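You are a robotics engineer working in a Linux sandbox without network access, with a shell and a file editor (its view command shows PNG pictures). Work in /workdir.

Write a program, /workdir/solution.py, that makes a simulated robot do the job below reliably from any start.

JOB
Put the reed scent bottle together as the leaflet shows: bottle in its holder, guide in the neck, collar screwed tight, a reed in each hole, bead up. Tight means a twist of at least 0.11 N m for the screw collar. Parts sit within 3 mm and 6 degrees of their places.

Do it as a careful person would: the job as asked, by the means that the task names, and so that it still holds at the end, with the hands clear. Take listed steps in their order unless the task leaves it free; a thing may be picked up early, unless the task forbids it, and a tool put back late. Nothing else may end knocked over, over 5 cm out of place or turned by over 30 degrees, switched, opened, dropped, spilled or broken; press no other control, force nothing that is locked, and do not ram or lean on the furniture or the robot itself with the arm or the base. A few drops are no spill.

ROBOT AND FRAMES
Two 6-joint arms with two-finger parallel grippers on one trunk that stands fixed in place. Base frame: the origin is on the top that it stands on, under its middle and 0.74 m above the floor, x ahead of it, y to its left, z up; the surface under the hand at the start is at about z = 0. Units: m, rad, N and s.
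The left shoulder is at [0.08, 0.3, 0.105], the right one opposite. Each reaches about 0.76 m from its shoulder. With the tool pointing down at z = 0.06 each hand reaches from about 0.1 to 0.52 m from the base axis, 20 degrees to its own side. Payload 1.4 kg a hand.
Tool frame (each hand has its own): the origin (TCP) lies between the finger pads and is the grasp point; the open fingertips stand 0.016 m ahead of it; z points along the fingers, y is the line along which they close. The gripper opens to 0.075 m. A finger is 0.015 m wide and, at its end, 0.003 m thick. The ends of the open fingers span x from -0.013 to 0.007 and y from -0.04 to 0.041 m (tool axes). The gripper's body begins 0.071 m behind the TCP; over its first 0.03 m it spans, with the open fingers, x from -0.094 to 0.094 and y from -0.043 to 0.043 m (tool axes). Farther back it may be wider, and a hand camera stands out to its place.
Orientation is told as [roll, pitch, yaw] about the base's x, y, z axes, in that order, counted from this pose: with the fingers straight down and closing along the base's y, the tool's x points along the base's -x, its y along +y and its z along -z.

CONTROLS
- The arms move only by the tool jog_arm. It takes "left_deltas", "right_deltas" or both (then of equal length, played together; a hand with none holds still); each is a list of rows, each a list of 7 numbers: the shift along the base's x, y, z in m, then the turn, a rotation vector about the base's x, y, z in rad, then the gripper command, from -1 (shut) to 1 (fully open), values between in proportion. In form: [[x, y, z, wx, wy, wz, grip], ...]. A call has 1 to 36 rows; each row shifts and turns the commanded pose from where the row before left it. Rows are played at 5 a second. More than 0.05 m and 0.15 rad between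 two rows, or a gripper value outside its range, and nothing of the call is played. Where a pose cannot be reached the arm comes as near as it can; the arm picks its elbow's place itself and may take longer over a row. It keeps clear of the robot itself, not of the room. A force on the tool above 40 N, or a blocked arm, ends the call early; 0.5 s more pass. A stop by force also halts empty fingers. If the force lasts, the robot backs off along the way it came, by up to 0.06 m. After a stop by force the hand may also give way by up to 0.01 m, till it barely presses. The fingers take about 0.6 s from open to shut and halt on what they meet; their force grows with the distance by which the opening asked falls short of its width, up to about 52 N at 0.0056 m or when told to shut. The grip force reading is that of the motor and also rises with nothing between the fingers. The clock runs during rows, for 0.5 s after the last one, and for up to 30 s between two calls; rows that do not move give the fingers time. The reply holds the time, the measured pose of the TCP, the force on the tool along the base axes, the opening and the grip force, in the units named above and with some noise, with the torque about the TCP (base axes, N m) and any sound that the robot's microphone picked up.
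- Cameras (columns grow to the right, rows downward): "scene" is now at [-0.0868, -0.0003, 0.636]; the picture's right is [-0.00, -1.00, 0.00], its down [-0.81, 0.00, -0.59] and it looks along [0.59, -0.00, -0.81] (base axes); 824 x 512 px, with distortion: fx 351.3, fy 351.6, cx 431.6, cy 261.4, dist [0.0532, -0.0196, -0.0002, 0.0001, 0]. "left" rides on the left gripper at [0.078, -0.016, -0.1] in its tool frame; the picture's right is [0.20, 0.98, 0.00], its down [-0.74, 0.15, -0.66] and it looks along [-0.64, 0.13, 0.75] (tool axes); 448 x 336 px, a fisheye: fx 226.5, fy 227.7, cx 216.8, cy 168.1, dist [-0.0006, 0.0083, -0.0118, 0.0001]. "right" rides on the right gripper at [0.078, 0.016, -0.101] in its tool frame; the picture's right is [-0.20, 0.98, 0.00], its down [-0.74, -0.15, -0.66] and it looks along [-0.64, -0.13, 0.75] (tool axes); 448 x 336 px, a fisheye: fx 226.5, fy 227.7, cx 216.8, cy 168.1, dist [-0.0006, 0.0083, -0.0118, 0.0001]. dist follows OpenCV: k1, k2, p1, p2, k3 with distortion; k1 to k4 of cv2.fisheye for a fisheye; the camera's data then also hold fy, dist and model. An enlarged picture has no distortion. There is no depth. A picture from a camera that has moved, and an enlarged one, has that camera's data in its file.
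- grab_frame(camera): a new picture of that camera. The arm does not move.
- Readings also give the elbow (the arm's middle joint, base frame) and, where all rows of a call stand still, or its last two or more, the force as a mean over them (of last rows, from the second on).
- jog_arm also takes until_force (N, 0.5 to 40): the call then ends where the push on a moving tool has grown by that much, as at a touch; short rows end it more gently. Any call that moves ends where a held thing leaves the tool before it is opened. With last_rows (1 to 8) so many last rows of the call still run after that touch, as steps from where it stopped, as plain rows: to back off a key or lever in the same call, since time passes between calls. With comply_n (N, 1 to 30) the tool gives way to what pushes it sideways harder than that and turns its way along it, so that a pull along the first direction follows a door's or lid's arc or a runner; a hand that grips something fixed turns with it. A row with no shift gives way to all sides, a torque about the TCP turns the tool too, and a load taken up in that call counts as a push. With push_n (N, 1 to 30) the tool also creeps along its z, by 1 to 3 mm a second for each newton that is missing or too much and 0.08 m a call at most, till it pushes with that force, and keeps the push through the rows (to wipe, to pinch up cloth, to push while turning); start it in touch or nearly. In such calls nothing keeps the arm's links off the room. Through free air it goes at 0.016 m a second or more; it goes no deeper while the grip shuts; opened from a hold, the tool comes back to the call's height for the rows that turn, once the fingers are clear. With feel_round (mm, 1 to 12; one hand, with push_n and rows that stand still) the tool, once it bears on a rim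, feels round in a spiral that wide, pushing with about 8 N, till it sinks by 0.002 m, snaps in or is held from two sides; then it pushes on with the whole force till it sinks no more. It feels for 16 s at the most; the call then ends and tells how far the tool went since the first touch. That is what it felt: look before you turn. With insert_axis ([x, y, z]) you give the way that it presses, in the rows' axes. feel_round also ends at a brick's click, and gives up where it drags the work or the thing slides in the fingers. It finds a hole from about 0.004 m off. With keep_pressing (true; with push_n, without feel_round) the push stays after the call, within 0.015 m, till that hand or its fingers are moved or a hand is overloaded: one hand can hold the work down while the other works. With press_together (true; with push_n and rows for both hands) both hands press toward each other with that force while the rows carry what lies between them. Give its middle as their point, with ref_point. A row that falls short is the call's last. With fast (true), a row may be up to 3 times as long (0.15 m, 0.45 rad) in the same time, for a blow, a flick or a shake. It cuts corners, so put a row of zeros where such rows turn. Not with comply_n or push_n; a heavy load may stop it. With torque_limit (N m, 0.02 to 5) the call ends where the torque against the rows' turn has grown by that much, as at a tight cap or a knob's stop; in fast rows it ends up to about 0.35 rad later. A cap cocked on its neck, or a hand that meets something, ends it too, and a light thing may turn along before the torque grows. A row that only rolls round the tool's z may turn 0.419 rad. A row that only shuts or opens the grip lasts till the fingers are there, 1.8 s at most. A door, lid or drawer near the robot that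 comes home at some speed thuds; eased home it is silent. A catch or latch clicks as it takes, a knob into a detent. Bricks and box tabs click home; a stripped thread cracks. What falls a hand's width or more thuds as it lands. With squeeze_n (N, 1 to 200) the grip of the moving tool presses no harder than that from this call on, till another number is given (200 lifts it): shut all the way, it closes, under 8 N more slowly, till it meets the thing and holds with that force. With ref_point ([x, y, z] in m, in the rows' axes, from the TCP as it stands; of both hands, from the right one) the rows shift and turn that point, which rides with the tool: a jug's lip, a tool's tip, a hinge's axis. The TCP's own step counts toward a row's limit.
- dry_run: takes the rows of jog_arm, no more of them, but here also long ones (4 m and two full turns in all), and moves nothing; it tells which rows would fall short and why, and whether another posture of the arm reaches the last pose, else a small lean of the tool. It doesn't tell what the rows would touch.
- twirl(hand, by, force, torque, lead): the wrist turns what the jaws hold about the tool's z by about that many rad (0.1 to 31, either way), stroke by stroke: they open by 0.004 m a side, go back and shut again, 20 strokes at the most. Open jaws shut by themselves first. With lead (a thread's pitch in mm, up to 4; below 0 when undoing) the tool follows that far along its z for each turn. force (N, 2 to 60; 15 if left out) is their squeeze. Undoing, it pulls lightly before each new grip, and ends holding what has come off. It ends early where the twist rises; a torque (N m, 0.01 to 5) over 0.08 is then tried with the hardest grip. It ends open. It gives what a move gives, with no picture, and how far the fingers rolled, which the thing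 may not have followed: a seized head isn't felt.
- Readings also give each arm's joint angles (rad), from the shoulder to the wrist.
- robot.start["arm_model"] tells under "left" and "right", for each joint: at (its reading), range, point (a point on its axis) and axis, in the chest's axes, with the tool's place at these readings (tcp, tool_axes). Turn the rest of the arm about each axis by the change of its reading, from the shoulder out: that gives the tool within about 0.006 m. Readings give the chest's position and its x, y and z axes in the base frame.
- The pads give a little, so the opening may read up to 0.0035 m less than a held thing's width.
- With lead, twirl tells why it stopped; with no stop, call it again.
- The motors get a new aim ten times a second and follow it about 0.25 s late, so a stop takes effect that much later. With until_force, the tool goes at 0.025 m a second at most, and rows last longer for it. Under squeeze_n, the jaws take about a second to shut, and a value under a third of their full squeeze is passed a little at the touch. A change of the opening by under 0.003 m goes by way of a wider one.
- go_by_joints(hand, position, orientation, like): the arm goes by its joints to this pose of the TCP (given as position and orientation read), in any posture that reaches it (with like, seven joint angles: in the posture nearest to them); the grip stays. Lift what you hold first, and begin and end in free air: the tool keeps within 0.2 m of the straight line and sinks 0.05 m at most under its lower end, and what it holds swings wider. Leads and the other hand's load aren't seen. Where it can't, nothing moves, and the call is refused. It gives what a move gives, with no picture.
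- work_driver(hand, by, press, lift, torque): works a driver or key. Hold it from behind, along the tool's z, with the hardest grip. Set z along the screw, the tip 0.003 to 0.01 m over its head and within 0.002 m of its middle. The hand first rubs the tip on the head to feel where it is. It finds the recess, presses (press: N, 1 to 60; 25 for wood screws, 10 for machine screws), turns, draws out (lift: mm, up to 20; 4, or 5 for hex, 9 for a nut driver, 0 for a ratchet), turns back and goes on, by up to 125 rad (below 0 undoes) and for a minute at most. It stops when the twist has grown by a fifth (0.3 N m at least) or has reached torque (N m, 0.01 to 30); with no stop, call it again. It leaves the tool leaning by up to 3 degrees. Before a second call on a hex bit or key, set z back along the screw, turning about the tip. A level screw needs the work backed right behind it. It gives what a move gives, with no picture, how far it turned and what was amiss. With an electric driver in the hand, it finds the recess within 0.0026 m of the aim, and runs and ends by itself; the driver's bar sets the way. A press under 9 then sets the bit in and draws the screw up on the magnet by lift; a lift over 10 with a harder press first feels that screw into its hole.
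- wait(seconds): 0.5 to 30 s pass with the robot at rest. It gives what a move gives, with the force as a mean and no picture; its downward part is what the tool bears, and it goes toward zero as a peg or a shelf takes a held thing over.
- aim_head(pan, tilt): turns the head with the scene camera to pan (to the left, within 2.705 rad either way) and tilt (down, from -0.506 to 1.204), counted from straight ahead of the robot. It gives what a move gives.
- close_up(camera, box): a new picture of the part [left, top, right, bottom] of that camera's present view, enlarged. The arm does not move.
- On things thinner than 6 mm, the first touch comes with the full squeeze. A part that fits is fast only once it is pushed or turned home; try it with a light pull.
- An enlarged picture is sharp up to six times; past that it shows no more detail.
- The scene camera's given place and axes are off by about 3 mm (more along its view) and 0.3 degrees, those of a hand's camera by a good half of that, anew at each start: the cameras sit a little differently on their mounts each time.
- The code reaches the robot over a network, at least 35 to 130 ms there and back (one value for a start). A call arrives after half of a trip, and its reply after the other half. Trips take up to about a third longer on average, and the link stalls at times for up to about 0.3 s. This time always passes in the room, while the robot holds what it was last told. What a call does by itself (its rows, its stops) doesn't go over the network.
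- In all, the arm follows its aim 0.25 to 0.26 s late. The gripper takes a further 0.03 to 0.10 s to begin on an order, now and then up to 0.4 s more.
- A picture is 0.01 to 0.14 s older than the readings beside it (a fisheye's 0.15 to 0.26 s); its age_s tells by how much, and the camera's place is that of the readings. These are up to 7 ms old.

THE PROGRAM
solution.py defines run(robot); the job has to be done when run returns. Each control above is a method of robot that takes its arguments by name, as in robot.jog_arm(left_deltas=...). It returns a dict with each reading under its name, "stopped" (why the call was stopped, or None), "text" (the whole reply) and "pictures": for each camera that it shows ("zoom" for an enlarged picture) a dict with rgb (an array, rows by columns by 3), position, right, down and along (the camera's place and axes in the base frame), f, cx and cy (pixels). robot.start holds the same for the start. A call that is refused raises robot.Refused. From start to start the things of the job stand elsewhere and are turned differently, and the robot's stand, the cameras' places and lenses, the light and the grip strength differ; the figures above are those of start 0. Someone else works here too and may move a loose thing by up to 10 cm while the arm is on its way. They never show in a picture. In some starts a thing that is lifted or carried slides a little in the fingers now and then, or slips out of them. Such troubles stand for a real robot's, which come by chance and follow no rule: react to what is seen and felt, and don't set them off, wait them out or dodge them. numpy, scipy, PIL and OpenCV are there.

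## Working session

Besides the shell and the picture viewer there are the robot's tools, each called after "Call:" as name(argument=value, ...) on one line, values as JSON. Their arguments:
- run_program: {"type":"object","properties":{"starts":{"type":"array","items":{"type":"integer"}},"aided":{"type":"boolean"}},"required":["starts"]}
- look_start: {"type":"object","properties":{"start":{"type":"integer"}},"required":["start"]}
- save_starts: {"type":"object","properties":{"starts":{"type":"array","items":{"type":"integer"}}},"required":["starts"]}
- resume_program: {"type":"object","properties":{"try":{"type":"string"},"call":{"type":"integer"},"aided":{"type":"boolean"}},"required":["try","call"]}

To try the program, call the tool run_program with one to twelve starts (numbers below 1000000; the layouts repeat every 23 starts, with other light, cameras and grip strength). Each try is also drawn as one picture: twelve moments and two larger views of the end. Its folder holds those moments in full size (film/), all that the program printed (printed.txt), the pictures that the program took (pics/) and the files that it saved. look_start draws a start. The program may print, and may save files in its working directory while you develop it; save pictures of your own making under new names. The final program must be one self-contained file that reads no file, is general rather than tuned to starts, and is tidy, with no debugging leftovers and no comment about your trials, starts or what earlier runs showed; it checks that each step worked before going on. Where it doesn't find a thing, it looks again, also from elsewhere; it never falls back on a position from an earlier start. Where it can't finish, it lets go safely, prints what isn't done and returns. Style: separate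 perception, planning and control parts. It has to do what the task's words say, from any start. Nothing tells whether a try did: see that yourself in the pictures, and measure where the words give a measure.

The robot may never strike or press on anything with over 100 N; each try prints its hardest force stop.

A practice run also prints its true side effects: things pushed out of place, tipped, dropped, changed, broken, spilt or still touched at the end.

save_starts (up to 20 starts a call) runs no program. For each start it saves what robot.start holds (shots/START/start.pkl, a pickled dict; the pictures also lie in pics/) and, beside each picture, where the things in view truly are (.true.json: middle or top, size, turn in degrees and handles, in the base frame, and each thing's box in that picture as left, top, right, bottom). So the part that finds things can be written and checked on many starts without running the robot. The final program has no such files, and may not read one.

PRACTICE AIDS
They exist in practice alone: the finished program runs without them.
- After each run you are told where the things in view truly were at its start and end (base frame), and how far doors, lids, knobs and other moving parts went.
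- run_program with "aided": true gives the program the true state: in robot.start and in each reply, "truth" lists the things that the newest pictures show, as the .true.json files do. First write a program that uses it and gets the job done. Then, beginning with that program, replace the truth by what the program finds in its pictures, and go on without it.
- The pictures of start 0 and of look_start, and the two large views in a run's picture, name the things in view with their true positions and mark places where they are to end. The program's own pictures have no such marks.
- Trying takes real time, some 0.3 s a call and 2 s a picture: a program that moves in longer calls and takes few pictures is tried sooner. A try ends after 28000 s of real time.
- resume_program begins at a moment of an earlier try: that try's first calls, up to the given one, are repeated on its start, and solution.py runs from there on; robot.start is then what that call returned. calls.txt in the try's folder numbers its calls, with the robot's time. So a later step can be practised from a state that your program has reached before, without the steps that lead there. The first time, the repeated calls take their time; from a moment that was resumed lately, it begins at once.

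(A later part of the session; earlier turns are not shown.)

```bash
cd /workdir; cat src/b_watch.py
```

```text
# How far things may lie from where they are believed to be.
FIXED = spread(0.0002, 0.0002, 0.001, 0.001)
STANDING = spread(0.001, 0.0002, 0.001, 0.01)
SIGHTED = spread(0.003, 0.0003, 0.002, 0.1)
FIRST_SIGHTED = spread(0.005, 0.007, 0.002, 0.1)    # while the head camera's height is still in doubt
LOOSE = spread(0.004, 0.0007, 0.004, 0.08)
SEATED = spread(0.0005, 0.003, 0.02, 0.03)
AS_GRIPPED = np.diag(np.square([0.0005, 0.0006, 0.0005, 0.005, 0.006, 0.008]))
SLID = np.diag(np.square([0.004, 0.0006, 0.004, 0.005, 0.1, 0.008]))
SUNK = np.diag(np.square([0.0014, 0.0005, 0.0014, 0.005, 0.025, 0.008]))
IN_RACK = spread(0.003, 0.001, 0.02, 0.02)
IN_GUIDE = spread(0.0005, 0.0001, 0.025, 0.001)
AS_DRAWN = spread(0.0025, 0.003, 0.035, 0.001)
AS_MEASURED = spread(0.0012, 0.0002, 0.01, 0.001)
SWUNG = np.diag(np.square([0.003, 0.002, 0.003, 0.03, 0.15, 0.03]))


class Observer:
    """Looks through the cameras, and keeps the world and the arms' models up to date."""

    def __init__(self, robot, hands, world):
        self.robot, self.hands, self.world = robot, hands, world
        self.head, self.head_aim = Camera(robot, 'scene'), None
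        self.anchor = np.eye(4)     # sets right the views of the hand that watches the guide

    # ---- From the head ------------------------------------------------------

    def from_head(self, points=None, margin=0.02):
        view = self.head.wide() if points is None else self.head.close_up(points, margin)
        return view.hide([part for hand in self.hands for part in hand.parts()])

    def overview(self, pan=0.0, tilt=1.0):
        if self.head_aim != (pan, tilt):
            self.robot.aim_head(pan=pan, tilt=tilt)
            self.head_aim = pan, tilt
        return self.from_head()

    def look_at_room(self):
        wide = self.overview()
        self.world.table_sides = table_sides(wide, self.world.table_sides)
        leaflet = find_leaflet(wide)
        if leaflet is not None:
            self.world.note(leaflet)

    def find(self, shape, wide, missing):
        """Looks for a thing on the table in a wide view and measures it in an enlarged one. Tells whether it is found."""
        others = [] if shape is HOLDER else self.world.others(REED, *missing)
        ways_to_rest = (False, True) if shape in (BOTTLE, RACK) else (False,)
        prior = SIGHTED if HOLDER in self.world.things else FIRST_SIGHTED
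        quality, best = 0.55, None
        for thing in (thing for on_side in ways_to_rest
                      for thing in sightings(wide, shape, on_side, self.world.things.get(LEAFLET), others)):
            seen, fit = fit_any_yaw(self.from_head(thing.hull), thing, prior, others)
            dbg('find', shape.name, 'lies' * int(lies(seen.pose)), seen.middle * 1000, 'q %.2f' % fit.quality)
            if fit.quality > quality:
                quality, best = fit.quality, seen
            if quality > 0.8:
                break
        if best is not None:
            self.world.note(best)
        return best is not None

    def find_reeds(self):
        """Adds the reeds that show in the rack to those known. Tells whether all reeds are now accounted for."""
        world, found = self.world, []
        for rack in [world[RACK]] + [world[RACK].turned(np.pi)] * int(lies(world[RACK].pose)):
            with suppress(Trouble):
                view = self.from_head(np.vstack([rack.hull, rack.hull + 0.125 * rack.axis]), 0.01)
                found.append((reeds_in_rack(view, rack), rack))
        reeds, rack = max(found, key=lambda pair: len(pair[0]), default=([], None))
        if len(reeds) > len(world.reeds):
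            world.note(rack)
        world.reeds += [reed for reed in reeds if all(known.distance(reed.middle) > 0.012 for known in world.reeds)]
        dbg('reeds', len(reeds), len(world.reeds))
        return len(world.reeds) + len(world.placed) + sum(hand.load is not None for hand in self.hands) >= REED_COUNT

    def level_head(self):
        """Sets the head camera's height by the known size of the holder."""
        holder = self.world[HOLDER]
        fit = fit_things([self.from_head(holder.hull)], [holder], spread(0.006, 0.006, 0.003, 0.01))
        seen = Thing(HOLDER, fit.moved(holder.pose)) if fit.quality > 0.6 else holder
        self.head.correction = shifted(self.head.correction, -seen.position[2] * Z)
        self.world.things[HOLDER] = Thing(HOLDER, upright(seen.position * [1, 1, 0], seen.yaw))

    def holder_is_near(self):
        """Measures the holder again, if it is near where it was last seen."""
        holder = self.world.things.get(HOLDER)
        fit = NO_FIT if holder is None else fit_things([self.from_head(holder.hull)], [holder], LOOSE, self.world.others(HOLDER))
        if fit.quality > 0.7:
            self.world.note(Thing(HOLDER, fit.moved(holder.pose)))
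        return fit.quality > 0.7

    def height_in_place(self, shape, height):
        """Measures a part that should be in the holder. Gives how far from a height it sits."""
        thing = Thing(shape, self.world[HOLDER].pose @ pose(height * Z))
        view, others = self.from_head(thing.hull, 0.015), self.world.others(shape)
        if shape is GUIDE:
            thing, fit = fit_any_yaw(view, thing, SEATED, others)
        else:
            fit = fit_things([view], [thing], SEATED, others)
            thing = Thing(shape, fit.moved(thing.pose))
        if fit.quality < 0.6:
            return np.inf
        self.world.note(thing)
        return abs(thing.position[2] - height) + 0.02 * lean_of(thing.pose)

    # ---- From a hand --------------------------------------------------------

    def register(self, hand, view, things, slack):
        """Corrects the arm's model by things in its camera's view. Gives the step to where they are seen."""
        prior = 1.5 * hand.model.doubt(hand.joints, things[0].middle) + slack
        others = self.world.others(*(thing.shape for thing in things)) + ([hand.held] if hand.load else [])
        fit = fit_things([view], things, prior, others)
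        if fit.quality < 0.45:
            raise Trouble(f'the {hand.side} camera does not show the {things[0].shape.name} where it was')
        before = hand.model.camera(hand.joints)
        hand.model.learn_camera(hand.joints, fit, prior)
        correction = hand.model.camera(hand.joints) @ inv(before)
        view.pose = correction @ view.pose
        return correction @ fit.moved(np.eye(4))

    def look_at(self, hand, thing, slack, margin):
        """Gives a thing as the hand's camera sees it."""
        return thing.moved(self.register(hand, hand.close_up(thing.hull, margin), [thing], slack))

    def measure_load(self, hand, view, afresh=False):
        """Finds where the held thing sits in the fingers; of the faint glass, only a clear slide counts later on."""
        def fitted(prior, drop=0.0, search=False):
            thing = hand.held.moved(pose(-drop * Z))
            fit = fit_things([view], [thing], turned_spread(prior, hand.tool[:3, :3]), search=search)
            return fit.found, fit.quality, fit.moved(thing.pose)

        shape = hand.load.shape
        firm, slid = fitted(AS_GRIPPED), fitted(SLID, search=True)
        best = slid if slid[0] > 1.2 * firm[0] + 4 else firm
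        if shape is BOTTLE and best[1] < 0.6:
            sunk = max((fitted(SUNK, drop) for drop in np.arange(0.009, 0.031, 0.003)), key=lambda found: found[0])
            best = sunk if sunk[0] > 1.5 * best[0] + 4 and sunk[1] > 0.5 else best
        _, quality, seen = best
        if quality < 0.3 and (afresh or shape is not BOTTLE):
            raise Trouble(f'the {shape.name} is not in the fingers as it was')
        if afresh or shape is not BOTTLE or (best is not firm and quality > 0.3):
            hand.load = Thing(shape, inv(hand.tool) @ seen)

    def look_at_holder(self, hand, load_shows=True):
        """Measures the holder and the load in one view. Gives the holder as seen."""
        holder = self.world[HOLDER]
        view = hand.close_up(np.vstack([holder.hull, hand.held.hull]), 0.005)
        holder = holder.moved(self.register(hand, view, [holder], STANDING))
        if load_shows:
            self.measure_load(hand, view)
        return holder

    def look_at_collar(self, hand):
        """Measures the collar on the neck against the holder. Gives its place as the hand sees it."""
        holder, collar = self.world[HOLDER], self.world[COLLAR]
        view = hand.close_up(np.vstack([holder.hull, collar.hull]), 0.005)
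        step = self.register(hand, view, [holder], STANDING)
        others = [thing.moved(step) for thing in self.world.others(COLLAR)]
        fit = fit_things([view], [collar.moved(step)], spread(0.0006, 0.001, 0.005, 0.01), others)
        if fit.quality < 0.5:
            raise Trouble('the collar is not on the neck')
        seen = fit.moved(step @ collar.pose)
        self.world.note(Thing(COLLAR, inv(step) @ seen))
        return seen[:3, 3]

    def look_at_reed(self, hand, reed):
        """Measures a reed that is about to be taken, by its stem and then by its bead."""
        view, others = hand.close_up(reed.hull, 0.02), self.world.others(reed)
        stem = fit_stem([view], reed, IN_RACK, others)
        if stem.quality > 0.5:
            reed.pose = stem.moved(reed.pose)
        bead = fit_bead(view, reed, stem.covariance if stem.quality > 0.5 else IN_RACK, others)
        dbg('  bead q %.2f' % bead.quality, bead.twist * 1000)
        if bead.quality > 0.45:
            reed.pose = bead.moved(reed.pose)
        elif stem.quality <= 0.5:
            raise Trouble('the reed is not where it was')

    # ---- From the head and a watching hand ------------------------------------

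    def begin_watch(self, watcher):
        """Finds where a hand that has come to watch the guide truly is."""
        things = [self.world[shape] for shape in (HOLDER, COLLAR, GUIDE)]
        view = watcher.close_up(np.vstack([thing.hull for thing in things]), 0.03).hide(watcher.other.parts())
        self.anchor = inv(self.register(watcher, view, things, FIXED))

    def guide_in(self, view, doubt_of_height):
        """The guide as a view shows it; it has some play under the collar, and turns as reeds go in."""
        guide, prior = self.world[GUIDE], spread(0.001, doubt_of_height, 0.001, 0.08)
        hiding = self.world.others(GUIDE) + [hand.held for hand in self.hands if hand.load]
        fit = fit_things([view], [guide], prior, hiding)
        seen = Thing(GUIDE, fit.moved(guide.pose))
        if fit.quality < 0.85:
            seen, fit = max((seen, fit), fit_any_yaw(view, guide, prior, hiding), key=lambda pair: pair[1].found)
        if fit.quality < 0.55:
            raise Trouble('the guide is not where it was')
        return seen

    def views_of_guide(self, watcher, points):
        """Views of the guide, of the reeds in it and of some points, from the head and from a hand."""
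        column = self.world.guide_top + np.array([[0, 0, 0.01], [0, 0, 0.085]])
        points = np.vstack([points, column, self.world[COLLAR].hull])
        from_head, from_hand = self.from_head(points, 0.014), watcher.close_up(apply(inv(self.anchor), points), 0.014)
        from_hand.pose = self.anchor @ from_hand.pose
        from_hand.hide(watcher.other.parts())
        self.world.note(self.guide_in(from_head, 0.0001))
        from_hand.pose = shifted(from_hand.pose, self.world[GUIDE].position - self.guide_in(from_hand, 0.0005).position)
        return from_head, from_hand

    def _take_in_stem(self, hand, fit):
        if fit.quality < 0.3 or fit.found < 20:
            raise Trouble('the held reed is not to be seen')
        hand.load = Thing(REED, inv(hand.tool) @ fit.moved(hand.held.pose))

    def measure_reed_beside(self, hand):
        """Finds from two sides where the reed held beside the guide is, even if it has swung in the fingers.

        Gives the views; they tell its stem from those of the others later on.
        """
        def measure(prior, swing):
            held = hand.held
            points = apply(held.pose, [[0, 0, -0.008], [0, 0, 0.135]])
            points = np.vstack([points, points[0] + np.outer([-swing, swing], np.cross(hand.tool[:3, 1], held.axis)),
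                                [*self.world.guide_top[:2], points[1, 2]]])
            views = self.views_of_guide(hand.other, points)
            return views, fit_stem(views, held, prior, self.world.others(), tip_shows=not swing)

        views, fit = measure(AS_DRAWN, 0.0)
        if fit.quality < 0.5:
            swung = measure(turned_spread(SWUNG, hand.tool[:3, :3]), 0.05)[1]
            if swung.quality > fit.quality + 0.2:
                self._take_in_stem(hand, swung)
                views, fit = measure(AS_DRAWN, 0.0)
        self._take_in_stem(hand, fit)
        return views

    def measure_reed_over(self, hand, earlier):
        """Finds from two sides where the reed held over the guide, or in it, is."""
        views = self.views_of_guide(hand.other, apply(hand.held.pose, [[0, 0, -0.008], [0, 0, 0.12]]))
        self._take_in_stem(hand, fit_stem(views, hand.held, AS_MEASURED, self.world.others(REED), earlier))

    def look_at_hole(self, watcher, number, earlier):
        """Gives the reed that has come into a hole since some earlier views, or None, and whether it stands proud."""
        views = self.views_of_guide(watcher, self.world.guide_top + 0.085 * Z)
        reed, solids, pivot = self.world.reed_in(number), self.world.others(REED), self.world.guide_top[2] - A_REED.seat
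        prior, showing = IN_GUIDE, []
        for view, before in zip(views, earlier):
            fit = fit_stem([view], reed, prior, solids, [before], pivot)
            if fit.quality > 0.6:
                reed.pose, prior = fit.moved(reed.pose), fit.covariance
                showing.append(view)
        return (reed, any(stands_proud(view, reed) for view in showing)) if showing else (None, False)
```

```bash
cd /workdir; cat src/c_plans.py
```

```text
STANDING_TILTS = (0.0, 0.15, 0.3, 0.45, 0.6, 0.8)   # of the tool against the axis of a part
LYING_TILTS = (0.8, 1.0, 1.2, 1.57, -0.8, -1.0, -1.2, -1.57)
REED_TILTS = (0.9, 0.75, 1.05, 1.2, 1.35, 1.5, -0.9, -0.7, -1.2, -1.5)
REED_STAGE = 0.130          # the height of a reed's tip as it comes to the guide
REED_RELEASE = A_REED.seat + REED_LENGTH + 0.004 - A_REED.tip_height    # keeps the fingers over the other beads


def held_frame(thing, yaw):
    """The frame by which a thing is held at a yaw: z is its axis, squared to the table, and the fingers close along y."""
    axis, across = unit(thing.axis * [1, 1, 0]) if lies(thing.pose) else Z, heading(yaw + np.pi / 2)
    if thing.shape is BOTTLE:
        across = max((sign * face for face in thing.pose[:3, :2].T for sign in (1, -1)), key=across.dot) * [1, 1, 0]
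    across, height = unit(across - axis * (across @ axis)), PART_OF[thing.shape].tip_height
    point = apply(thing.pose, height * Z)
    if lies(thing.pose):
        point[2] = max(point[2], 0.012)
    return pose(point - height * axis, np.c_[np.cross(across, axis), across, axis])


def between_pads(load):
    """A held thing, in the tool's frame, as the flat pads centre and square it."""
    up = unit(load.axis * [1, 0, 1])
    square = np.c_[np.cross(Y, up), Y, up]
    yaw = azimuth(square.T @ load.pose[:3, 0])
    if load.shape is BOTTLE:
        yaw -= wrap(yaw, np.pi / 2)
    grasp = -load.position @ load.axis
    return Thing(load.shape, pose(apply(load.pose, grasp * Z) * [1, 0, 1] - grasp * up, square @ rot(yaw * Z)))


def grip_of(load):
    """The tool's pose in the frame by which its load is held."""
    return upright(np.zeros(3), -azimuth(np.cross(load.pose[1, :3], Z))) @ inv(load.pose)


def tool_holding(load, position, yaw):
    """The tool's pose, turned to a yaw, at which its load stands upright at a position."""
    return upright(position, yaw) @ grip_of(load)


def viewpoints(space, points, distances, tilts):
    """Postures from which an arm's camera faces one of some points, the best first, each with its cost."""
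    found, model = [], space.model
    space.floor = 0.05
    for point, distance, roll, tilt, aside in itertools.product(
            points, distances, np.arange(-1.6, 1.7, 0.4), tilts, (0.25, 0.45)):
        turn = rot((azimuth(point - model.base) + roll) * Z) @ rot(-tilt * Y) @ DOWN
        tool = pose(point - turn @ (model.mount[:3, 3] + distance * unit(np.array([-aside, 0, 1]))), turn)
        cost, joints = space.cost([tool], 0.035)
        if joints is not None:
            found.append((cost + 10 * distance + abs(tilt - tilts[0]), joints))
    return sorted(found, key=lambda pair: pair[0])


def best_yaw(space, thing, grip, steps):
    """The cheapest yaw for holding a thing where it is and at some steps from there, with its cost."""
    if lies(thing.pose):
        yaws = azimuth(thing.axis) + np.array([0, np.pi])
    elif thing.shape is BOTTLE:
        yaws = thing.yaw + np.arange(4) * np.pi / 2
    else:
        yaws = azimuth(thing.position - space.model.base) + np.arange(-2.0, 2.1, 0.25)
    return min((space.cost([step @ held_frame(thing, yaw) @ grip for step in (np.eye(4), *steps)], 0.002)[0], yaw)
               for yaw in yaws)


@dataclass
class Transfer:
    """One carry of a part: to its seat, or to a stop on the table where it is gripped anew."""
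    hand: object
    tilt: float
    take_yaw: float
    put_yaw: float
    stop: Thing = None


@dataclass
class Insertion:
    """How a held reed goes into a hole."""
    yaw: float
    hole: int
    stage: np.ndarray       # where its tip is measured first, beside the guide
    lookout: np.ndarray     # the posture of the watching arm, or None where that may stay
    flaws: float            # of the view from there


class Planner:
    """Chooses hands, grips, viewpoints and ways."""

    def __init__(self, hands, world):
        self.hands, self.world = hands, world
        self.whim = 0.0

    def space(self, hand, opening=None, load=None, without=(), other_arm=None):
        return Space(hand.model, self.world.others(*without), self.world.table_sides,
                     hand.other.parts() if other_arm is None else other_arm,
                     hand.opening if opening is None else opening, load, self.whim)

    def space_alone(self, hand, opening, without):
        """The room that a hand has once the other one is parked."""
        return self.space(hand, opening, None, without, hand.other.model.parts(hand.other.parked, WIDEST))

    def plan_parking(self, hand):
        """The parked posture, swung aside as far as the room allows."""
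        postures = np.array([hand.mirrored([swing, *PARKED[1:]]) for swing in np.linspace(PARKED[0], 0, 9)])
        return postures[np.argmax(self.space(hand, WIDEST).clearance(postures) > 0.02)]

    def way(self, hand, joints):
        """A way to a posture; it passes over a loose bottle, wherever that may have been moved to."""
        space = self.space(hand, load=hand.load)
        if BOTTLE not in self.world.assembled and not hand.load:
            space.floor = BOTTLE.height - 0.015
        return space.path(hand.joints, joints)[1:]

    def plan_rise(self, hand):
        """A pose straight over the hand's, if the arm has room there."""
        above = hand.model.raised(hand.tool, 0.04)
        now, then = self.space(hand).clearance(np.array([hand.joints, hand.model.joints_for(above, rounds=1)]))
        if then < min(now - 0.003, 0.015):
            raise Trouble(f'the {hand.side} arm has no room to rise')
        return above

    def two_looks(self, hand, thing):
        """Two unlike postures from which a hand's camera sees the holder or the rack."""
        if thing.shape is HOLDER:
            points, tilts = [thing.middle], (0, 0.2, 0.4, 0.6, 0.8)
        else:
            points = apply(thing.pose, [[-0.05, 0, 0.04], [0.05, 0, 0.04]])
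            tilts = (0, 0.3, 0.6, 0.9) if lies(thing.pose) else (0.6, 0.9, 0.3, 0)
        chosen = []
        for _, joints in viewpoints(self.space(hand, WIDEST), points, (0.23, 0.32), tilts):
            if all(np.abs(joints - before).max() > 0.7 for before in chosen):
                chosen.append(joints)
        return chosen[:2]

    # ---- Bottle, guide and collar ---------------------------------------------

    def holds(self, thing, keys, lift=0.05):
        """For pairs of a hand and a tilt, the cost and yaw of each that can hold a part at its pose."""
        part, found = PART_OF[thing.shape], {}
        in_holder = np.hypot(*(thing.middle - self.world[HOLDER].middle)[:2]) < 0.04
        without = [thing.shape] + (self.world.assembled if in_holder else [])
        for hand, tilt in keys:
            cost, yaw = best_yaw(self.space(hand, part.opening, without=without), thing, part.grip(tilt), [pose(lift * Z)])
            if cost < np.inf:
                found[hand, tilt] = cost + 0.75 * abs(tilt), yaw
        return found

    def first_holds(self, thing):
        keys = itertools.product(self.hands, LYING_TILTS if lies(thing.pose) else STANDING_TILTS)
        return self.holds(thing, keys, max(0.05, PART_OF[thing.shape].depth + 0.015))

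    def resting_places(self, shape, near, on_side, count):
        """Poses for a thing on the table with room round it, at a number of places near a point."""
        grid = np.array([[x, y, 0] for x in np.arange(0.12, 0.43, 0.02) for y in np.arange(-0.44, 0.45, 0.02)])
        others = self.world.others(*[shape] * (shape is not REED))
        room = np.min([thing.distance(grid + 0.02 * Z) for thing in others], axis=0)
        for hand in self.hands:
            room = np.minimum(room, np.linalg.norm((grid - hand.model.base)[:, :2], axis=1) - 0.1)
        cost = np.linalg.norm((grid - near)[:, :2], axis=1) + 6 * np.maximum(0.08 - room, 0)
        places = [grid[k] for k in np.argsort(cost) if room[k] > 0.05][:3 * count:3]
        for place, turn in itertools.product(places, range(8 if on_side else 2 if shape is BOTTLE else 1)):
            thing = on_table(shape, place, on_side).turned(turn * np.pi / 4)
            if all(other.distance(thing.hull).min() > 0.015 for other in others):
                yield thing

    def plan_transfer(self, part):
        """A carry to the part's seat or, where one grip cannot do that, to a stop that is a step nearer."""
        def carry(takes, target, lift=0.05):
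            puts = self.holds(target, takes, lift)
            key = min(puts, key=lambda key: takes[key][0] + puts[key][0], default=None)
            return key and Transfer(*key, takes[key][1], puts[key][1])

        def carry_home(takes):
            return carry(takes, Thing(part.shape, self.world[HOLDER].pose @ pose(part.seat * Z)), part.clear + 0.02)

        source = self.world[part.shape]
        takes = self.first_holds(source)
        transfer = carry_home({key: hold for key, hold in takes.items() if 0 <= key[1] <= STANDING_TILTS[-1]})
        if transfer:
            return transfer
        middle = np.array([0.24, 0, 0])
        for stop in self.resting_places(part.shape, middle, False, 24 if lies(source.pose) else 8):
            transfer = carry(takes, stop)
            if transfer and carry_home(self.first_holds(stop)):
                transfer.stop = stop
                return transfer
        for stop in self.resting_places(part.shape, middle, True, 12) if lies(source.pose) else ():
            transfer = carry(takes, stop)
            if transfer and carry(self.first_holds(stop), on_table(part.shape, stop.middle * [1, 1, 0])):
                transfer.stop = stop
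                return transfer
        raise Trouble(f'no hand can bring the {part.shape.name}')

    def plan_rest(self, hand):
        """A free place where the hand can leave its load on the table, and the yaw for that."""
        held = hand.held
        space = self.space(hand, PART_OF[held.shape].opening)
        for stop in self.resting_places(held.shape, held.middle, held.shape is REED or lies(held.pose), 40):
            stop = stop.moved(pose(0.016 * Z)) if held.shape is REED else stop
            cost, yaw = best_yaw(space, stop, grip_of(hand.load), [pose(0.05 * Z)])
            if cost < np.inf:
                return stop, yaw
        raise Trouble(f'there is no place for the {held.shape.name}')

    def plan_strokes(self):
        """The hand, its tilt and the first and last yaw of the longest clockwise stroke round the collar."""
        place, plans = self.world[COLLAR].position, []
        for hand, tilt in itertools.product(self.hands, STANDING_TILTS[:4]):
            space = self.space(hand, THE_COLLAR.opening, without=self.world.assembled)
            yaws = azimuth(place - hand.model.base) + np.arange(1.65, -1.66, -0.15)
            free = [space.cost([upright(place + lift * Z, yaw) @ THE_COLLAR.grip(tilt) for lift in (0.002, -0.006)],
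                               0.008)[0] < np.inf for yaw in yaws]
            for is_free, run in itertools.groupby(zip(free, yaws), key=lambda pair: pair[0]):
                run = [yaw for _, yaw in run]
                if is_free and run[0] - run[-1] > 0.5:
                    plans.append((run[0] - run[-1] - 2 * tilt, hand, tilt, run[0], run[-1]))
        if not plans:
            raise Trouble('no hand has room to turn the collar')
        return max(plans, key=lambda plan: plan[0])[1:]

    # ---- Reeds --------------------------------------------------------------

    @property
    def watched(self):
        """Points that both cameras have to see while a reed goes in."""
        return self.world.guide_top + np.linspace(0, 0.08, 5)[:, None] * Z

    def way_out(self, reed):
        """The steps, each from where it is taken, that bring a reed into free air.

        In a rack that lies on its side a reed sags, and would jam unless it is levelled first.
        """
        if not (lies(reed.pose) and self.world.is_racked(reed)):
            return [pose(0.055 * Z)]
        out = unit(reed.axis * [1, 1, 0])
        level = twisted(np.eye(4), np.r_[0, 0, 0, REED_SAG * np.cross(out, Z)], apply(reed.pose, 0.018 * Z))
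        return [shifted(level, shift) for shift in (0 * Z, 0.055 * out, 0.055 * out + 0.04 * Z)]

    def over_guide(self, grip, yaw):
        """The tool's poses with a reed over the guide and with the reed in it."""
        return [upright([*self.world.guide_top[:2], z], yaw) @ grip for z in (REED_STAGE, REED_RELEASE)]

    def reed_yaw(self, hand, grip, head):
        """The cheapest yaw at which a hand can lower a reed into the guide in the head's sight, with its cost."""
        space, options = self.space_alone(hand, A_REED.opening, self.world.placed.values()), [(np.inf, 0.0)]
        for aside in np.arange(-2.0, 2.1, 0.25):
            yaw = azimuth(self.world.guide_top - hand.model.base) + aside
            cost, joints = space.cost(self.over_guide(grip, yaw), 0.006)
            if joints is not None:
                gap = sight_gap(head, self.watched, hand.model.parts(joints, A_REED.opening))
                options.append((cost + 60 * max(0.025 - gap, 0) + 2 * (abs(aside) > 1.3), yaw))
        return min(options)

    def plan_reed(self, head):
        """The hand, the reed, the tilt and the yaw with which to take the next reed."""
        plans = []
        for hand, tilt in itertools.product(self.hands[::-1], REED_TILTS):
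            dislike = 2 * (hand.side == 'left') + 3 * (tilt < 0)
            if any(plan[0] < dislike + 0.7 for plan in plans):
                continue
            put_cost, _ = self.reed_yaw(hand, A_REED.grip(tilt), head)
            for reed in self.world.reeds if put_cost < np.inf else ():
                cost, yaw = best_yaw(self.space_alone(hand, A_REED.opening, [reed]), reed, A_REED.grip(tilt), self.way_out(reed))
                if cost < np.inf:
                    plans.append((cost + put_cost + dislike + 0.5 * abs(abs(tilt) - 0.9), hand, reed, tilt, yaw))
        if not plans:
            raise Trouble('no hand can bring a reed')
        return min(plans, key=lambda plan: plan[0])[1:]

    def plan_lookout(self, watcher, head, high, low, tolerated):
        """A posture in which one arm sees the guide from another side than the head, and the flaws of that view.

        The working arm is given by its parts with the reed over the guide and with the reed in it.
        Where the present posture has fewer flaws than are tolerated, None is given for it.
        """
        watched = self.watched
        space = self.space(watcher, WIDEST, other_arm=[np.vstack(both) for both in zip(high, low)])

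        def flaws(joints):
            eye, own = watcher.model.camera(joints)[:3, 3], watcher.model.parts(joints, WIDEST)
            between = abs(np.sin(azimuth(eye - watched[0]) - azimuth(head - watched[0])))
            gap = min(sight_gap(eye, watched, high), sight_gap(head, watched, own))
            against = sum(share_against(start, watched + 0.02 * Z, high + own) for start in (eye, head))
            return (8 * (1 - between) + 4 * max(0.55 - unit(eye - watched[0])[2], 0) + 80 * max(0.04 - gap, 0)
                    + 5 * against + 80 * max(0.075 - space.clearance(joints[None])[0], 0))

        if flaws(watcher.joints) < tolerated:
            return None, flaws(watcher.joints)
        options = viewpoints(space, watched[2:3], (0.24, 0.29, 0.34), (0.6, 0.4, 0.8, 1.0, 0.2))
        if not options:
            raise Trouble('the other hand has no place to watch from')
        _, joints = min(options, key=lambda pair: pair[0] + flaws(pair[1]))
        return joints, flaws(joints)

    def plan_approach(self, hand, yaw, eyes, other_arm):
        """The next hole, and a place beside the guide that both eyes see freely and that is open toward it."""
        world, space, options = self.world, self.space(hand, load=hand.load, other_arm=other_arm), []
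        for way in map(heading, np.arange(0, 2 * np.pi, np.pi / 8)):
            stage = np.r_[(world.guide_top + 0.045 * way)[:2], REED_STAGE]
            cost, joints = space.cost([tool_holding(hand.load, stage, yaw)], 0.008)
            if joints is None:
                continue
            arms, stem = hand.model.parts(joints, hand.opening) + other_arm, stage + np.linspace(0, 0.09, 10)[:, None] * Z
            for eye in eyes:
                sight = unit((eye - stage) * [1, 1, 0])
                cost += 3 * max(0.6 - abs(np.cross(sight, way)[2]), 0) - 0.2 * sight @ way + 4 * share_against(eye, stem, arms) ** 2
            for number in set(range(REED_COUNT)) - set(world.placed):
                track = np.linspace(stage, world.hole(number), 20)
                if all(np.linalg.norm((track - world.hole(other))[:, :2], axis=1).min() > 0.0113 for other in world.placed):
                    options.append((cost + 5 * (world.hole(number) - world.guide_top) @ way, number, stage))
        if not options:
            raise Trouble('there is no open way to a hole')
        dbg('  approach cost %.2f' % min(option[0] for option in options))
        return min(options, key=lambda option: option[0])[1:]

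    def plan_insertion(self, hand, head, tolerated):
        watcher, grip = hand.other, grip_of(hand.load)
        cost, yaw = self.reed_yaw(hand, grip, head)
        if cost == np.inf:
            raise Trouble('the hand cannot hold the reed over the guide')
        high, low = (hand.model.parts(hand.model.joints_for(tool), A_REED.opening) for tool in self.over_guide(grip, yaw))
        lookout, flaws = self.plan_lookout(watcher, head, high, low, tolerated)
        joints = watcher.joints if lookout is None else lookout
        hole, stage = self.plan_approach(hand, yaw, [head, watcher.model.camera(joints)[:3, 3]], watcher.model.parts(joints, WIDEST))
        return Insertion(yaw, hole, stage, lookout, flaws)
```

```bash
cd /workdir; cat src/e_job.py
```

```text
# =============================================================================
# The job
# =============================================================================

TRIES = 5
FIRM, TIGHT = 0.2, 0.3      # N m as read, with the wrist's friction in it


def is_tight(twists):
    """Whether the twists read so far show the collar to be tight: a high one, or a run of firm ones."""
    return max(twists, default=0) > TIGHT or sum(twist > FIRM for twist in twists) >= 6


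class Job:
    """The steps of the leaflet, each checked, and tried again after a trouble."""

    def __init__(self, robot):
        self.troubles = Trouble, robot.Refused
        self.hands = left, right = Hand(robot, 'left'), Hand(robot, 'right')
        left.other, right.other = right, left
        self.world = World()
        self.observer = Observer(robot, self.hands, self.world)
        self.planner = Planner(self.hands, self.world)
        self.calibrated = set()
        self.turn_left, self.tightened = THREAD_TURN, False
        self.lookout, self.lookout_flaws = None, 0.0    # the hand that stands watching the guide
        self.doubts = []

    # ---- Getting about ------------------------------------------------------

    def travel(self, hand, joints):
        """Goes to a posture; a watching arm that is in the way is parked first."""
        if joints is None:
            raise Trouble(f'the {hand.side} arm cannot reach that far')
        if self.lookout is hand.other and self.planner.space(hand, load=hand.load).gap_to_other_arm(joints) < 0.04:
            self.park(hand.other)
        try:
            way = self.planner.way(hand, joints)
        except Trouble:
            if self.lookout is not hand.other:
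                raise
            self.park(hand.other)
            way = self.planner.way(hand, joints)
        hand.follow(way, 0.11 if hand.load else 0.16, rest=3)

    def park(self, hand):
        if self.lookout is hand:
            self.lookout = None
        if not hand.is_parked:
            self.travel(hand, hand.parked)
        hand.regain_aim()

    def calibrate(self, hand, shape=HOLDER):
        """Learns an arm's errors from two looks at the holder or the rack, unless that is done."""
        if (hand, shape) in self.calibrated:
            return
        hand.open_to(WIDEST)
        for joints in self.planner.two_looks(hand, self.world[shape]):
            self.travel(hand, joints)
            self.observer.look_at(hand, self.world[shape], FIXED if shape is HOLDER else STANDING, 0.03)
        self.calibrated.add((hand, shape))

    # ---- Finding things -----------------------------------------------------

    def look_around(self, is_seen):
        """Tries to see something in a wide view, if need be with the head turned and an arm moved away."""
        if is_seen(self.observer.overview()):
            return True
        for hand in self.hands[::-1]:
            try:
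                if is_seen(self.observer.overview(0.6 * hand.model.sign, 1.1)):
                    return True
                with suppress(Trouble):
                    self.travel(hand, hand.mirrored(LEANING))
                if is_seen(self.observer.overview(0.5 * hand.model.sign, 1.0)):
                    return True
            finally:
                self.observer.overview()
                self.park(hand)
        return False

    def survey(self, *shapes):
        missing = list(shapes)

        def all_seen(wide):
            for shape in list(missing):
                if self.observer.find(shape, wide, missing):
                    missing.remove(shape)
            return not missing

        if not self.look_around(all_seen):
            raise Trouble(f'the {missing[0].name} is not to be seen')

    def survey_reeds(self):
        self.world.reeds = []
        self.look_around(lambda wide: self.observer.find_reeds())

    def follow_holder(self):
        if not self.observer.holder_is_near():
            self.survey(HOLDER)

    def make_room(self):
        """Takes the arms out of the head's view, as far aside as the room allows."""
        for hand in self.hands:
            hand.rise()
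        self.observer.look_at_room()
        for hand in self.hands:
            hand.parked = self.planner.plan_parking(hand)
            self.park(hand)

    def first_survey(self):
        self.observer.look_at_room()
        self.survey(HOLDER)
        self.observer.level_head()
        self.survey(RACK, BOTTLE, GUIDE, COLLAR)
        self.survey_reeds()

    # ---- Bottle, guide and collar ---------------------------------------------

    def take_hold(self, hand, thing):
        """Shuts the fingers on a thing that lies between them."""
        part = PART_OF[thing.shape]
        hand.grip(part.squeeze)
        if abs(hand.opening + 0.001 - part.width) > 0.003:
            raise Trouble(f'the fingers did not close on the {part.shape.name} as they should')
        hand.load = between_pads(thing.moved(inv(hand.tool)))

    def pick(self, hand, part, tilt, yaw):
        def grasp():
            return held_frame(self.world[part.shape], yaw) @ part.grip(tilt)

        hand.open_to(part.opening)
        self.travel(hand, hand.model.joints_for(hand.model.raised(grasp(), part.depth + 0.034, part.depth + 0.015)))
        for lift in (min(part.depth + 0.004, 0.02), 0):
            self.world.note(self.observer.look_at(hand, self.world[part.shape], LOOSE, 0.02 if lift else 0.01))
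            hand.glide(shifted(grasp(), lift * Z))
        hand.line_up(grasp(), np.zeros(3), [0.0012, 0.0012, 0.0007, 0.025, 0.025, 0.03])
        self.take_hold(hand, self.world[part.shape])
        del self.world.things[part.shape]
        as_taken = hand.load
        hand.glide(shifted(hand.tool, 0.045 * Z))
        self.observer.measure_load(hand, hand.close_up(hand.held.hull, 0.008), afresh=True)
        if np.linalg.norm(hand.load.middle - as_taken.middle) > 0.012:
            self.lay_down(hand)
            raise Trouble(f'the {part.shape.name} has slid in the fingers')

    def let_go(self, hand, thing):
        """Opens the fingers and rises from the held thing, which is left as given."""
        part, hand.load = PART_OF[thing.shape], None
        if part is A_REED:
            self.world.reeds.append(thing)
        else:
            self.world.note(thing)
        hand.open_to(part.width + 0.016)
        hand.glide(hand.model.raised(hand.tool, part.depth + 0.014))

    def lay_down(self, hand):
        """Lowers the held thing straight onto the table and lets go."""
        for height, speed in ((0.008, 0.06), (-0.005, 0.025)):
            lowest = min(hand.held.hull[:, 2].min(), hand.fingertip[2] - 0.008)
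            hand.glide(shifted(hand.tool, (height - lowest) * Z), speed, touching=height < 0)
        self.let_go(hand, hand.held)

    def set_down(self, hand, stop, yaw):
        """Leaves the held thing at a place on the table."""
        self.travel(hand, hand.model.joints_for(shifted(held_frame(stop, yaw) @ grip_of(hand.load), 0.035 * Z)))
        self.lay_down(hand)

    def put(self, hand, part, yaw):
        """Lowers the held part into its place and lets go."""
        holder = self.world[HOLDER]

        def tool_at(lift):
            place = apply(holder.pose, (part.seat + lift) * Z)
            held_yaw = hand.load.moved(tool_holding(hand.load, place, yaw)).yaw
            return tool_holding(hand.load, place, yaw + (wrap(holder.yaw - held_yaw, np.pi / 2) if part is THE_BOTTLE else 0))

        self.travel(hand, hand.model.joints_for(tool_at(part.clear + 0.018)))
        holder = self.observer.look_at_holder(hand)
        hover = max(0.005, 0.4 * part.rim)
        hand.glide(tool_at(part.rim + hover))
        tolerance = [0.0006, 0.0006, 0.0016, 0.015, 0.015, 0.015 if part is THE_BOTTLE else 0.2]
        for _ in range(6):
            holder = self.observer.look_at_holder(hand)
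            if not hand.line_up(tool_at(part.rim), hand.load.position, tolerance, hover):
                break
        hand.dip(hand.load.position, holder.position[2] + part.seat + part.rim - 0.005, tries=2)
        hand.glide(tool_at(-0.003), 0.025, touching=True)
        holder = self.observer.look_at_holder(hand, load_shows=part is not THE_BOTTLE)
        miss = apply(inv(holder.pose), hand.held.position) - part.seat * Z
        dbg('seen at', miss * 1000)
        if np.linalg.norm(miss) > part.rim / 2:
            raise Trouble(f'the {part.shape.name} did not go home')
        self.let_go(hand, hand.held.moved(self.world[HOLDER].pose @ inv(holder.pose)))

    def fit_part(self, part):
        """Puts the bottle, the guide or the collar in its place."""
        for _ in range(5):
            miss = np.inf if self.world.is_on_table(part.shape) else self.observer.height_in_place(part.shape, part.seat)
            if miss < 0.0022:
                self.world.assembled.append(part.shape)
                return
            if miss == np.inf:
                self.survey(part.shape)
            plan = self.planner.plan_transfer(part)
            dbg(part.shape.name, plan.hand.side, plan.tilt, plan.take_yaw, plan.put_yaw, plan.stop and plan.stop.middle * 1000)
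            self.calibrate(plan.hand)
            self.pick(plan.hand, part, plan.tilt, plan.take_yaw)
            if plan.stop is None:
                self.put(plan.hand, part, plan.put_yaw)
            else:
                self.set_down(plan.hand, plan.stop, plan.put_yaw)
            self.park(plan.hand)
        raise Trouble(f'the {part.shape.name} does not sit in its place')

    # ---- Screwing the collar tight ----------------------------------------------

    def find_collar(self, hand):
        """The collar's place for the hand; its height also checks how far it is still to be turned."""
        place = self.observer.look_at_collar(hand)
        by_height = THREAD_TURN * (1 + (self.world[COLLAR].position[2] - THE_COLLAR.seat) / THREAD_DEPTH)
        dbg('turn left', self.turn_left, 'by height', by_height)
        self.turn_left = np.clip(self.turn_left, by_height - 1.6, by_height + 1.6)
        return place

    def tighten(self):
        """Screws the collar down in long strokes, then in small steps till the twist says that it is tight."""
        hand, tilt, first, last = self.planner.plan_strokes()
        dbg('strokes', hand.side, tilt, first, last)
        grip, yaw = THE_COLLAR.grip(tilt), (first + last) / 2
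        self.calibrate(hand)
        hand.open_to(THE_COLLAR.opening)
        self.travel(hand, hand.model.joints_for(hand.model.raised(upright(self.world[COLLAR].position, yaw) @ grip, 0.04)))
        place = self.find_collar(hand)
        hand.glide(upright(place, yaw) @ grip)
        twists = []
        while not is_tight(twists):
            start = min(first, max(last + self.turn_left + 0.8, (first + last) / 2))
            hand.swing(upright(place, yaw) @ grip, place, start - yaw)
            place, yaw = self.find_collar(hand), start
            hand.line_up(upright(place, yaw) @ grip, np.zeros(3), [0.001, 0.001, 0.0013, 0.025, 0.025, 0.03])
            hand.grip(THE_COLLAR.squeeze)
            while not is_tight(twists) and yaw - last > 0.03:
                if len(twists) > 50:
                    raise Trouble('the collar does not get tight')
                turn = min(max(self.turn_left - 0.15, 0.04), yaw - last)
                sink = THREAD_PITCH * turn / (2 * np.pi) * Z
                hand.swing(upright(place, yaw) @ grip, place, -turn, -sink, touching=True)
                place, yaw = place - sink, yaw - turn
                twists.append(hand.torque[2])
                self.turn_left -= turn
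                dbg('  turned %.2f left %.2f twist %.2f' % (turn, self.turn_left, twists[-1]))
            self.world.note(Thing(COLLAR, upright([*self.world[COLLAR].position[:2], place[2]])))
            hand.open_to(THE_COLLAR.opening)
        hand.glide(hand.model.raised(hand.tool, 0.04))
        self.park(hand)
        self.follow_holder()
        if self.observer.height_in_place(COLLAR, THE_COLLAR.seat - THREAD_DEPTH) > 0.0018:
            raise Trouble('the collar is stiff but not down')
        self.tightened = True

    # ---- Reeds --------------------------------------------------------------

    def prepare_reeds(self):
        """Measures the guide's holes and the reeds in the rack."""
        if self.observer.height_in_place(GUIDE, THE_GUIDE.seat) > 0.0022:
            raise Trouble('the guide does not show in the neck')
        self.survey(RACK)
        self.survey_reeds()

    def take_reed(self):
        """Takes a reed by its bead and draws it out of the rack. Gives the hand that holds it."""
        hand, reed, tilt, yaw = self.planner.plan_reed(self.observer.head.lens.eye)
        if self.lookout is not hand.other:
            self.lookout = None
            self.park(hand.other)
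        dbg('reed', hand.side, tilt, yaw, reed.position * 1000)
        self.calibrate(hand)
        self.calibrate(hand, RACK)
        hand.open_to(A_REED.opening)

        def grasp():
            return held_frame(reed, yaw) @ A_REED.grip(tilt)

        self.travel(hand, hand.model.joints_for(shifted(grasp(), 0.04 * Z)))
        self.observer.look_at_reed(hand, reed)
        hand.glide(shifted(grasp(), 0.018 * Z))
        hand.glide(grasp(), 0.04)
        hand.line_up(grasp(), np.zeros(3), [0.0015, 0.0015, 0.0012, 0.025, 0.025, 0.04])
        self.take_hold(hand, reed)
        self.world.reeds.remove(reed)
        taken_at = hand.tool
        for step in self.planner.way_out(reed):
            hand.glide(step @ taken_at, 0.05, touching=True)
            dbg('  drawn', twist_between(hand.tool, step @ taken_at, hand.tool[:3, 3]) * 1000)
        return hand

    def bring_reed(self, hand):
        """Takes the held reed to beside the guide and the other hand to where it can watch. Gives the plan."""
        watcher = hand.other
        tolerated = self.lookout_flaws + 1 if self.lookout is watcher else -np.inf
        plan = self.planner.plan_insertion(hand, self.observer.head.lens.eye, tolerated)
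        dbg('  hole', plan.hole, 'yaw %.2f' % plan.yaw, 'flaws %.2f' % plan.flaws, (plan.stage - self.world.guide_top) * 1000)
        lookout = watcher.joints if plan.lookout is None else plan.lookout
        self.travel(hand, hand.model.joints_for(tool_holding(hand.load, plan.stage, plan.yaw)))
        if plan.lookout is not None or self.lookout is not watcher:
            watcher.open_to(WIDEST)
            self.travel(watcher, lookout)
            self.observer.begin_watch(watcher)
            self.lookout, self.lookout_flaws = watcher, plan.flaws
        return plan

    def enter_hole(self, hand, plan, earlier):
        """Brings the held reed's tip over its hole and a little way into it."""
        def tool_at(height):
            return tool_holding(hand.load, [*self.world.hole(plan.hole)[:2], height], plan.yaw)

        top = self.world.guide_top[2]
        hand.glide(tool_holding(hand.load, plan.stage, plan.yaw))
        for _ in range(3):
            hand.glide(tool_at(top + 0.011), 0.04)
            for _ in range(8):
                self.observer.measure_reed_over(hand, earlier)
                if not hand.line_up(tool_at(top), hand.load.position, [0.0008, 0.0008, 0.002, 0.02, 0.02, 0.2], 0.008, 4):
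                    break
            for tries in (1, 2):
                hand.dip(hand.load.position, top - 0.009, tries)
                self.observer.measure_reed_over(hand, earlier)
                miss = apply(inv(hand.held.pose), self.world.hole(plan.hole))
                dbg('  in hole', miss * 1000, 'lean %.3f' % lean_of(hand.held.pose))
                if np.hypot(*miss[:2]) > 0.0022:
                    break
                if miss[2] > 0.005:
                    return
            dbg('Trouble: missed once')
            hand.glide(shifted(hand.tool, (top + 0.011 - hand.held.position[2]) * Z), 0.04, touching=True)
        raise Trouble('the reed missed its hole')

    def lower_reed(self, hand, plan):
        """Lowers a reed that has entered its hole as far as the other beads leave room for the fingers."""
        height = A_REED.seat + max(REED_LENGTH + 0.003 - (hand.fingertip - hand.held.position)[2], 0)
        tool = tool_holding(hand.load, [*self.world.hole(plan.hole)[:2], height], plan.yaw)
        self.world.placed[plan.hole], hand.load = self.world.reed_in(plan.hole), None
        hand.glide(tool, 0.04, touching=True)

    def settle_reed(self, hand, number, earlier):
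        """Checks that a reed has gone down its hole, and taps it where its bead may have caught on the others."""
        for taps in range(3):
            seen, is_proud = self.observer.look_at_hole(hand.other, number, earlier)
            if seen is not None:
                self.world.placed[number] = seen
            if number not in self.world.placed:
                raise Trouble('the reed has fallen beside its hole')
            if not is_proud and (seen is not None or taps):
                return
            dbg('Trouble: proud', seen is not None)
            hand.open_to(0.004)
            top, fingertip = apply(self.world.placed[number].pose, REED_LENGTH * Z), apply(inv(hand.tool), hand.fingertip)
            hand.glide(shifted(hand.tool, top + 0.03 * Z - hand.fingertip))
            hand.dip(fingertip, top[2] + 0.002)
            hand.glide(shifted(hand.tool, 0.04 * Z))
        self.doubts.append('one reed was not seen to go all the way down')

    def place_reed(self):
        hand = next((hand for hand in self.hands if hand.load), None) or self.take_reed()
        plan = self.bring_reed(hand)
        earlier = self.observer.measure_reed_beside(hand)
        try:
            self.enter_hole(hand, plan, earlier)
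            self.lower_reed(hand, plan)
        except Trouble as trouble:
            if hand.load:
                raise
            print(f'Trouble: {trouble}.')
        hand.open_to(A_REED.opening)
        hand.glide(shifted(hand.tool, 0.04 * Z))
        hand.regain_aim()
        self.settle_reed(hand, plan.hole, earlier)

    # ---- Troubles -----------------------------------------------------------

    def worker_first(self):
        return sorted(self.hands, key=lambda hand: hand is self.lookout)

    def withdraw(self, hand, keep_reed=True):
        """Takes a hand up from its work and parks it, having left on the table what it holds."""
        if hand.load is None and hand.command == -1:
            hand.open_to(hand.opening + 0.016)
        if not hand.is_parked:
            with suppress(Trouble):
                hand.glide(self.planner.plan_rise(hand), touching=True)
            hand.regain_aim()
        if hand.load and not (keep_reed and hand.load.shape is REED):
            self.set_down(hand, *self.planner.plan_rest(hand))
        self.park(hand)

    def recover(self):
        """Clears the view and finds again whatever may have been moved."""
        for hand in self.worker_first():
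            self.withdraw(hand)
        self.follow_holder()
        self.survey(RACK, *(part.shape for part in PARTS if part.shape not in self.world.assembled
                            and self.observer.height_in_place(part.shape, part.seat) == np.inf))
        self.survey_reeds()

    def persist(self, step, *arguments):
        for count in range(TRIES):
            self.planner.whim = 1.5 * max(count - 1, 0)
            try:
                if count:
                    self.recover()
                return step(*arguments)
            except self.troubles as trouble:
                print(f'Trouble: {trouble}.')
        raise Trouble(f'{TRIES} tries in a row went wrong')

    def assemble(self):
        self.make_room()
        self.persist(self.first_survey)
        for part in PARTS:
            self.persist(self.fit_part, part)
        self.persist(self.tighten)
        self.persist(self.prepare_reeds)
        while len(self.world.placed) < REED_COUNT:
            self.persist(self.place_reed)

    def clear_hands(self):
        """Leaves on the table whatever is still held, and parks both arms."""
        for hand in self.worker_first() * 2:
            with suppress(*self.troubles):
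                self.withdraw(hand, keep_reed=False)

    def report(self):
        undone = [f'the {part.shape.name} is not in place' for part in PARTS if part.shape not in self.world.assembled]
        if not self.tightened:
            undone.append('the collar is not tight')
        if len(self.world.placed) < REED_COUNT:
            undone.append(f'the guide holds only {len(self.world.placed)} of the {REED_COUNT} reeds')
        undone += [f'the {hand.side} hand still holds the {hand.load.shape.name}' for hand in self.hands if hand.load]
        print(f'Not done: {"; ".join(undone)}.' if undone else 'Done: the reed scent bottle is put together.')
        for doubt in self.doubts:
            print(f'Not sure: {doubt}.')


def run(robot):
    job = Job(robot)
    try:
        job.assemble()
    except job.troubles as trouble:
        print(f'Giving up: {trouble}.')
    finally:
        job.clear_hands()
        job.report()
```

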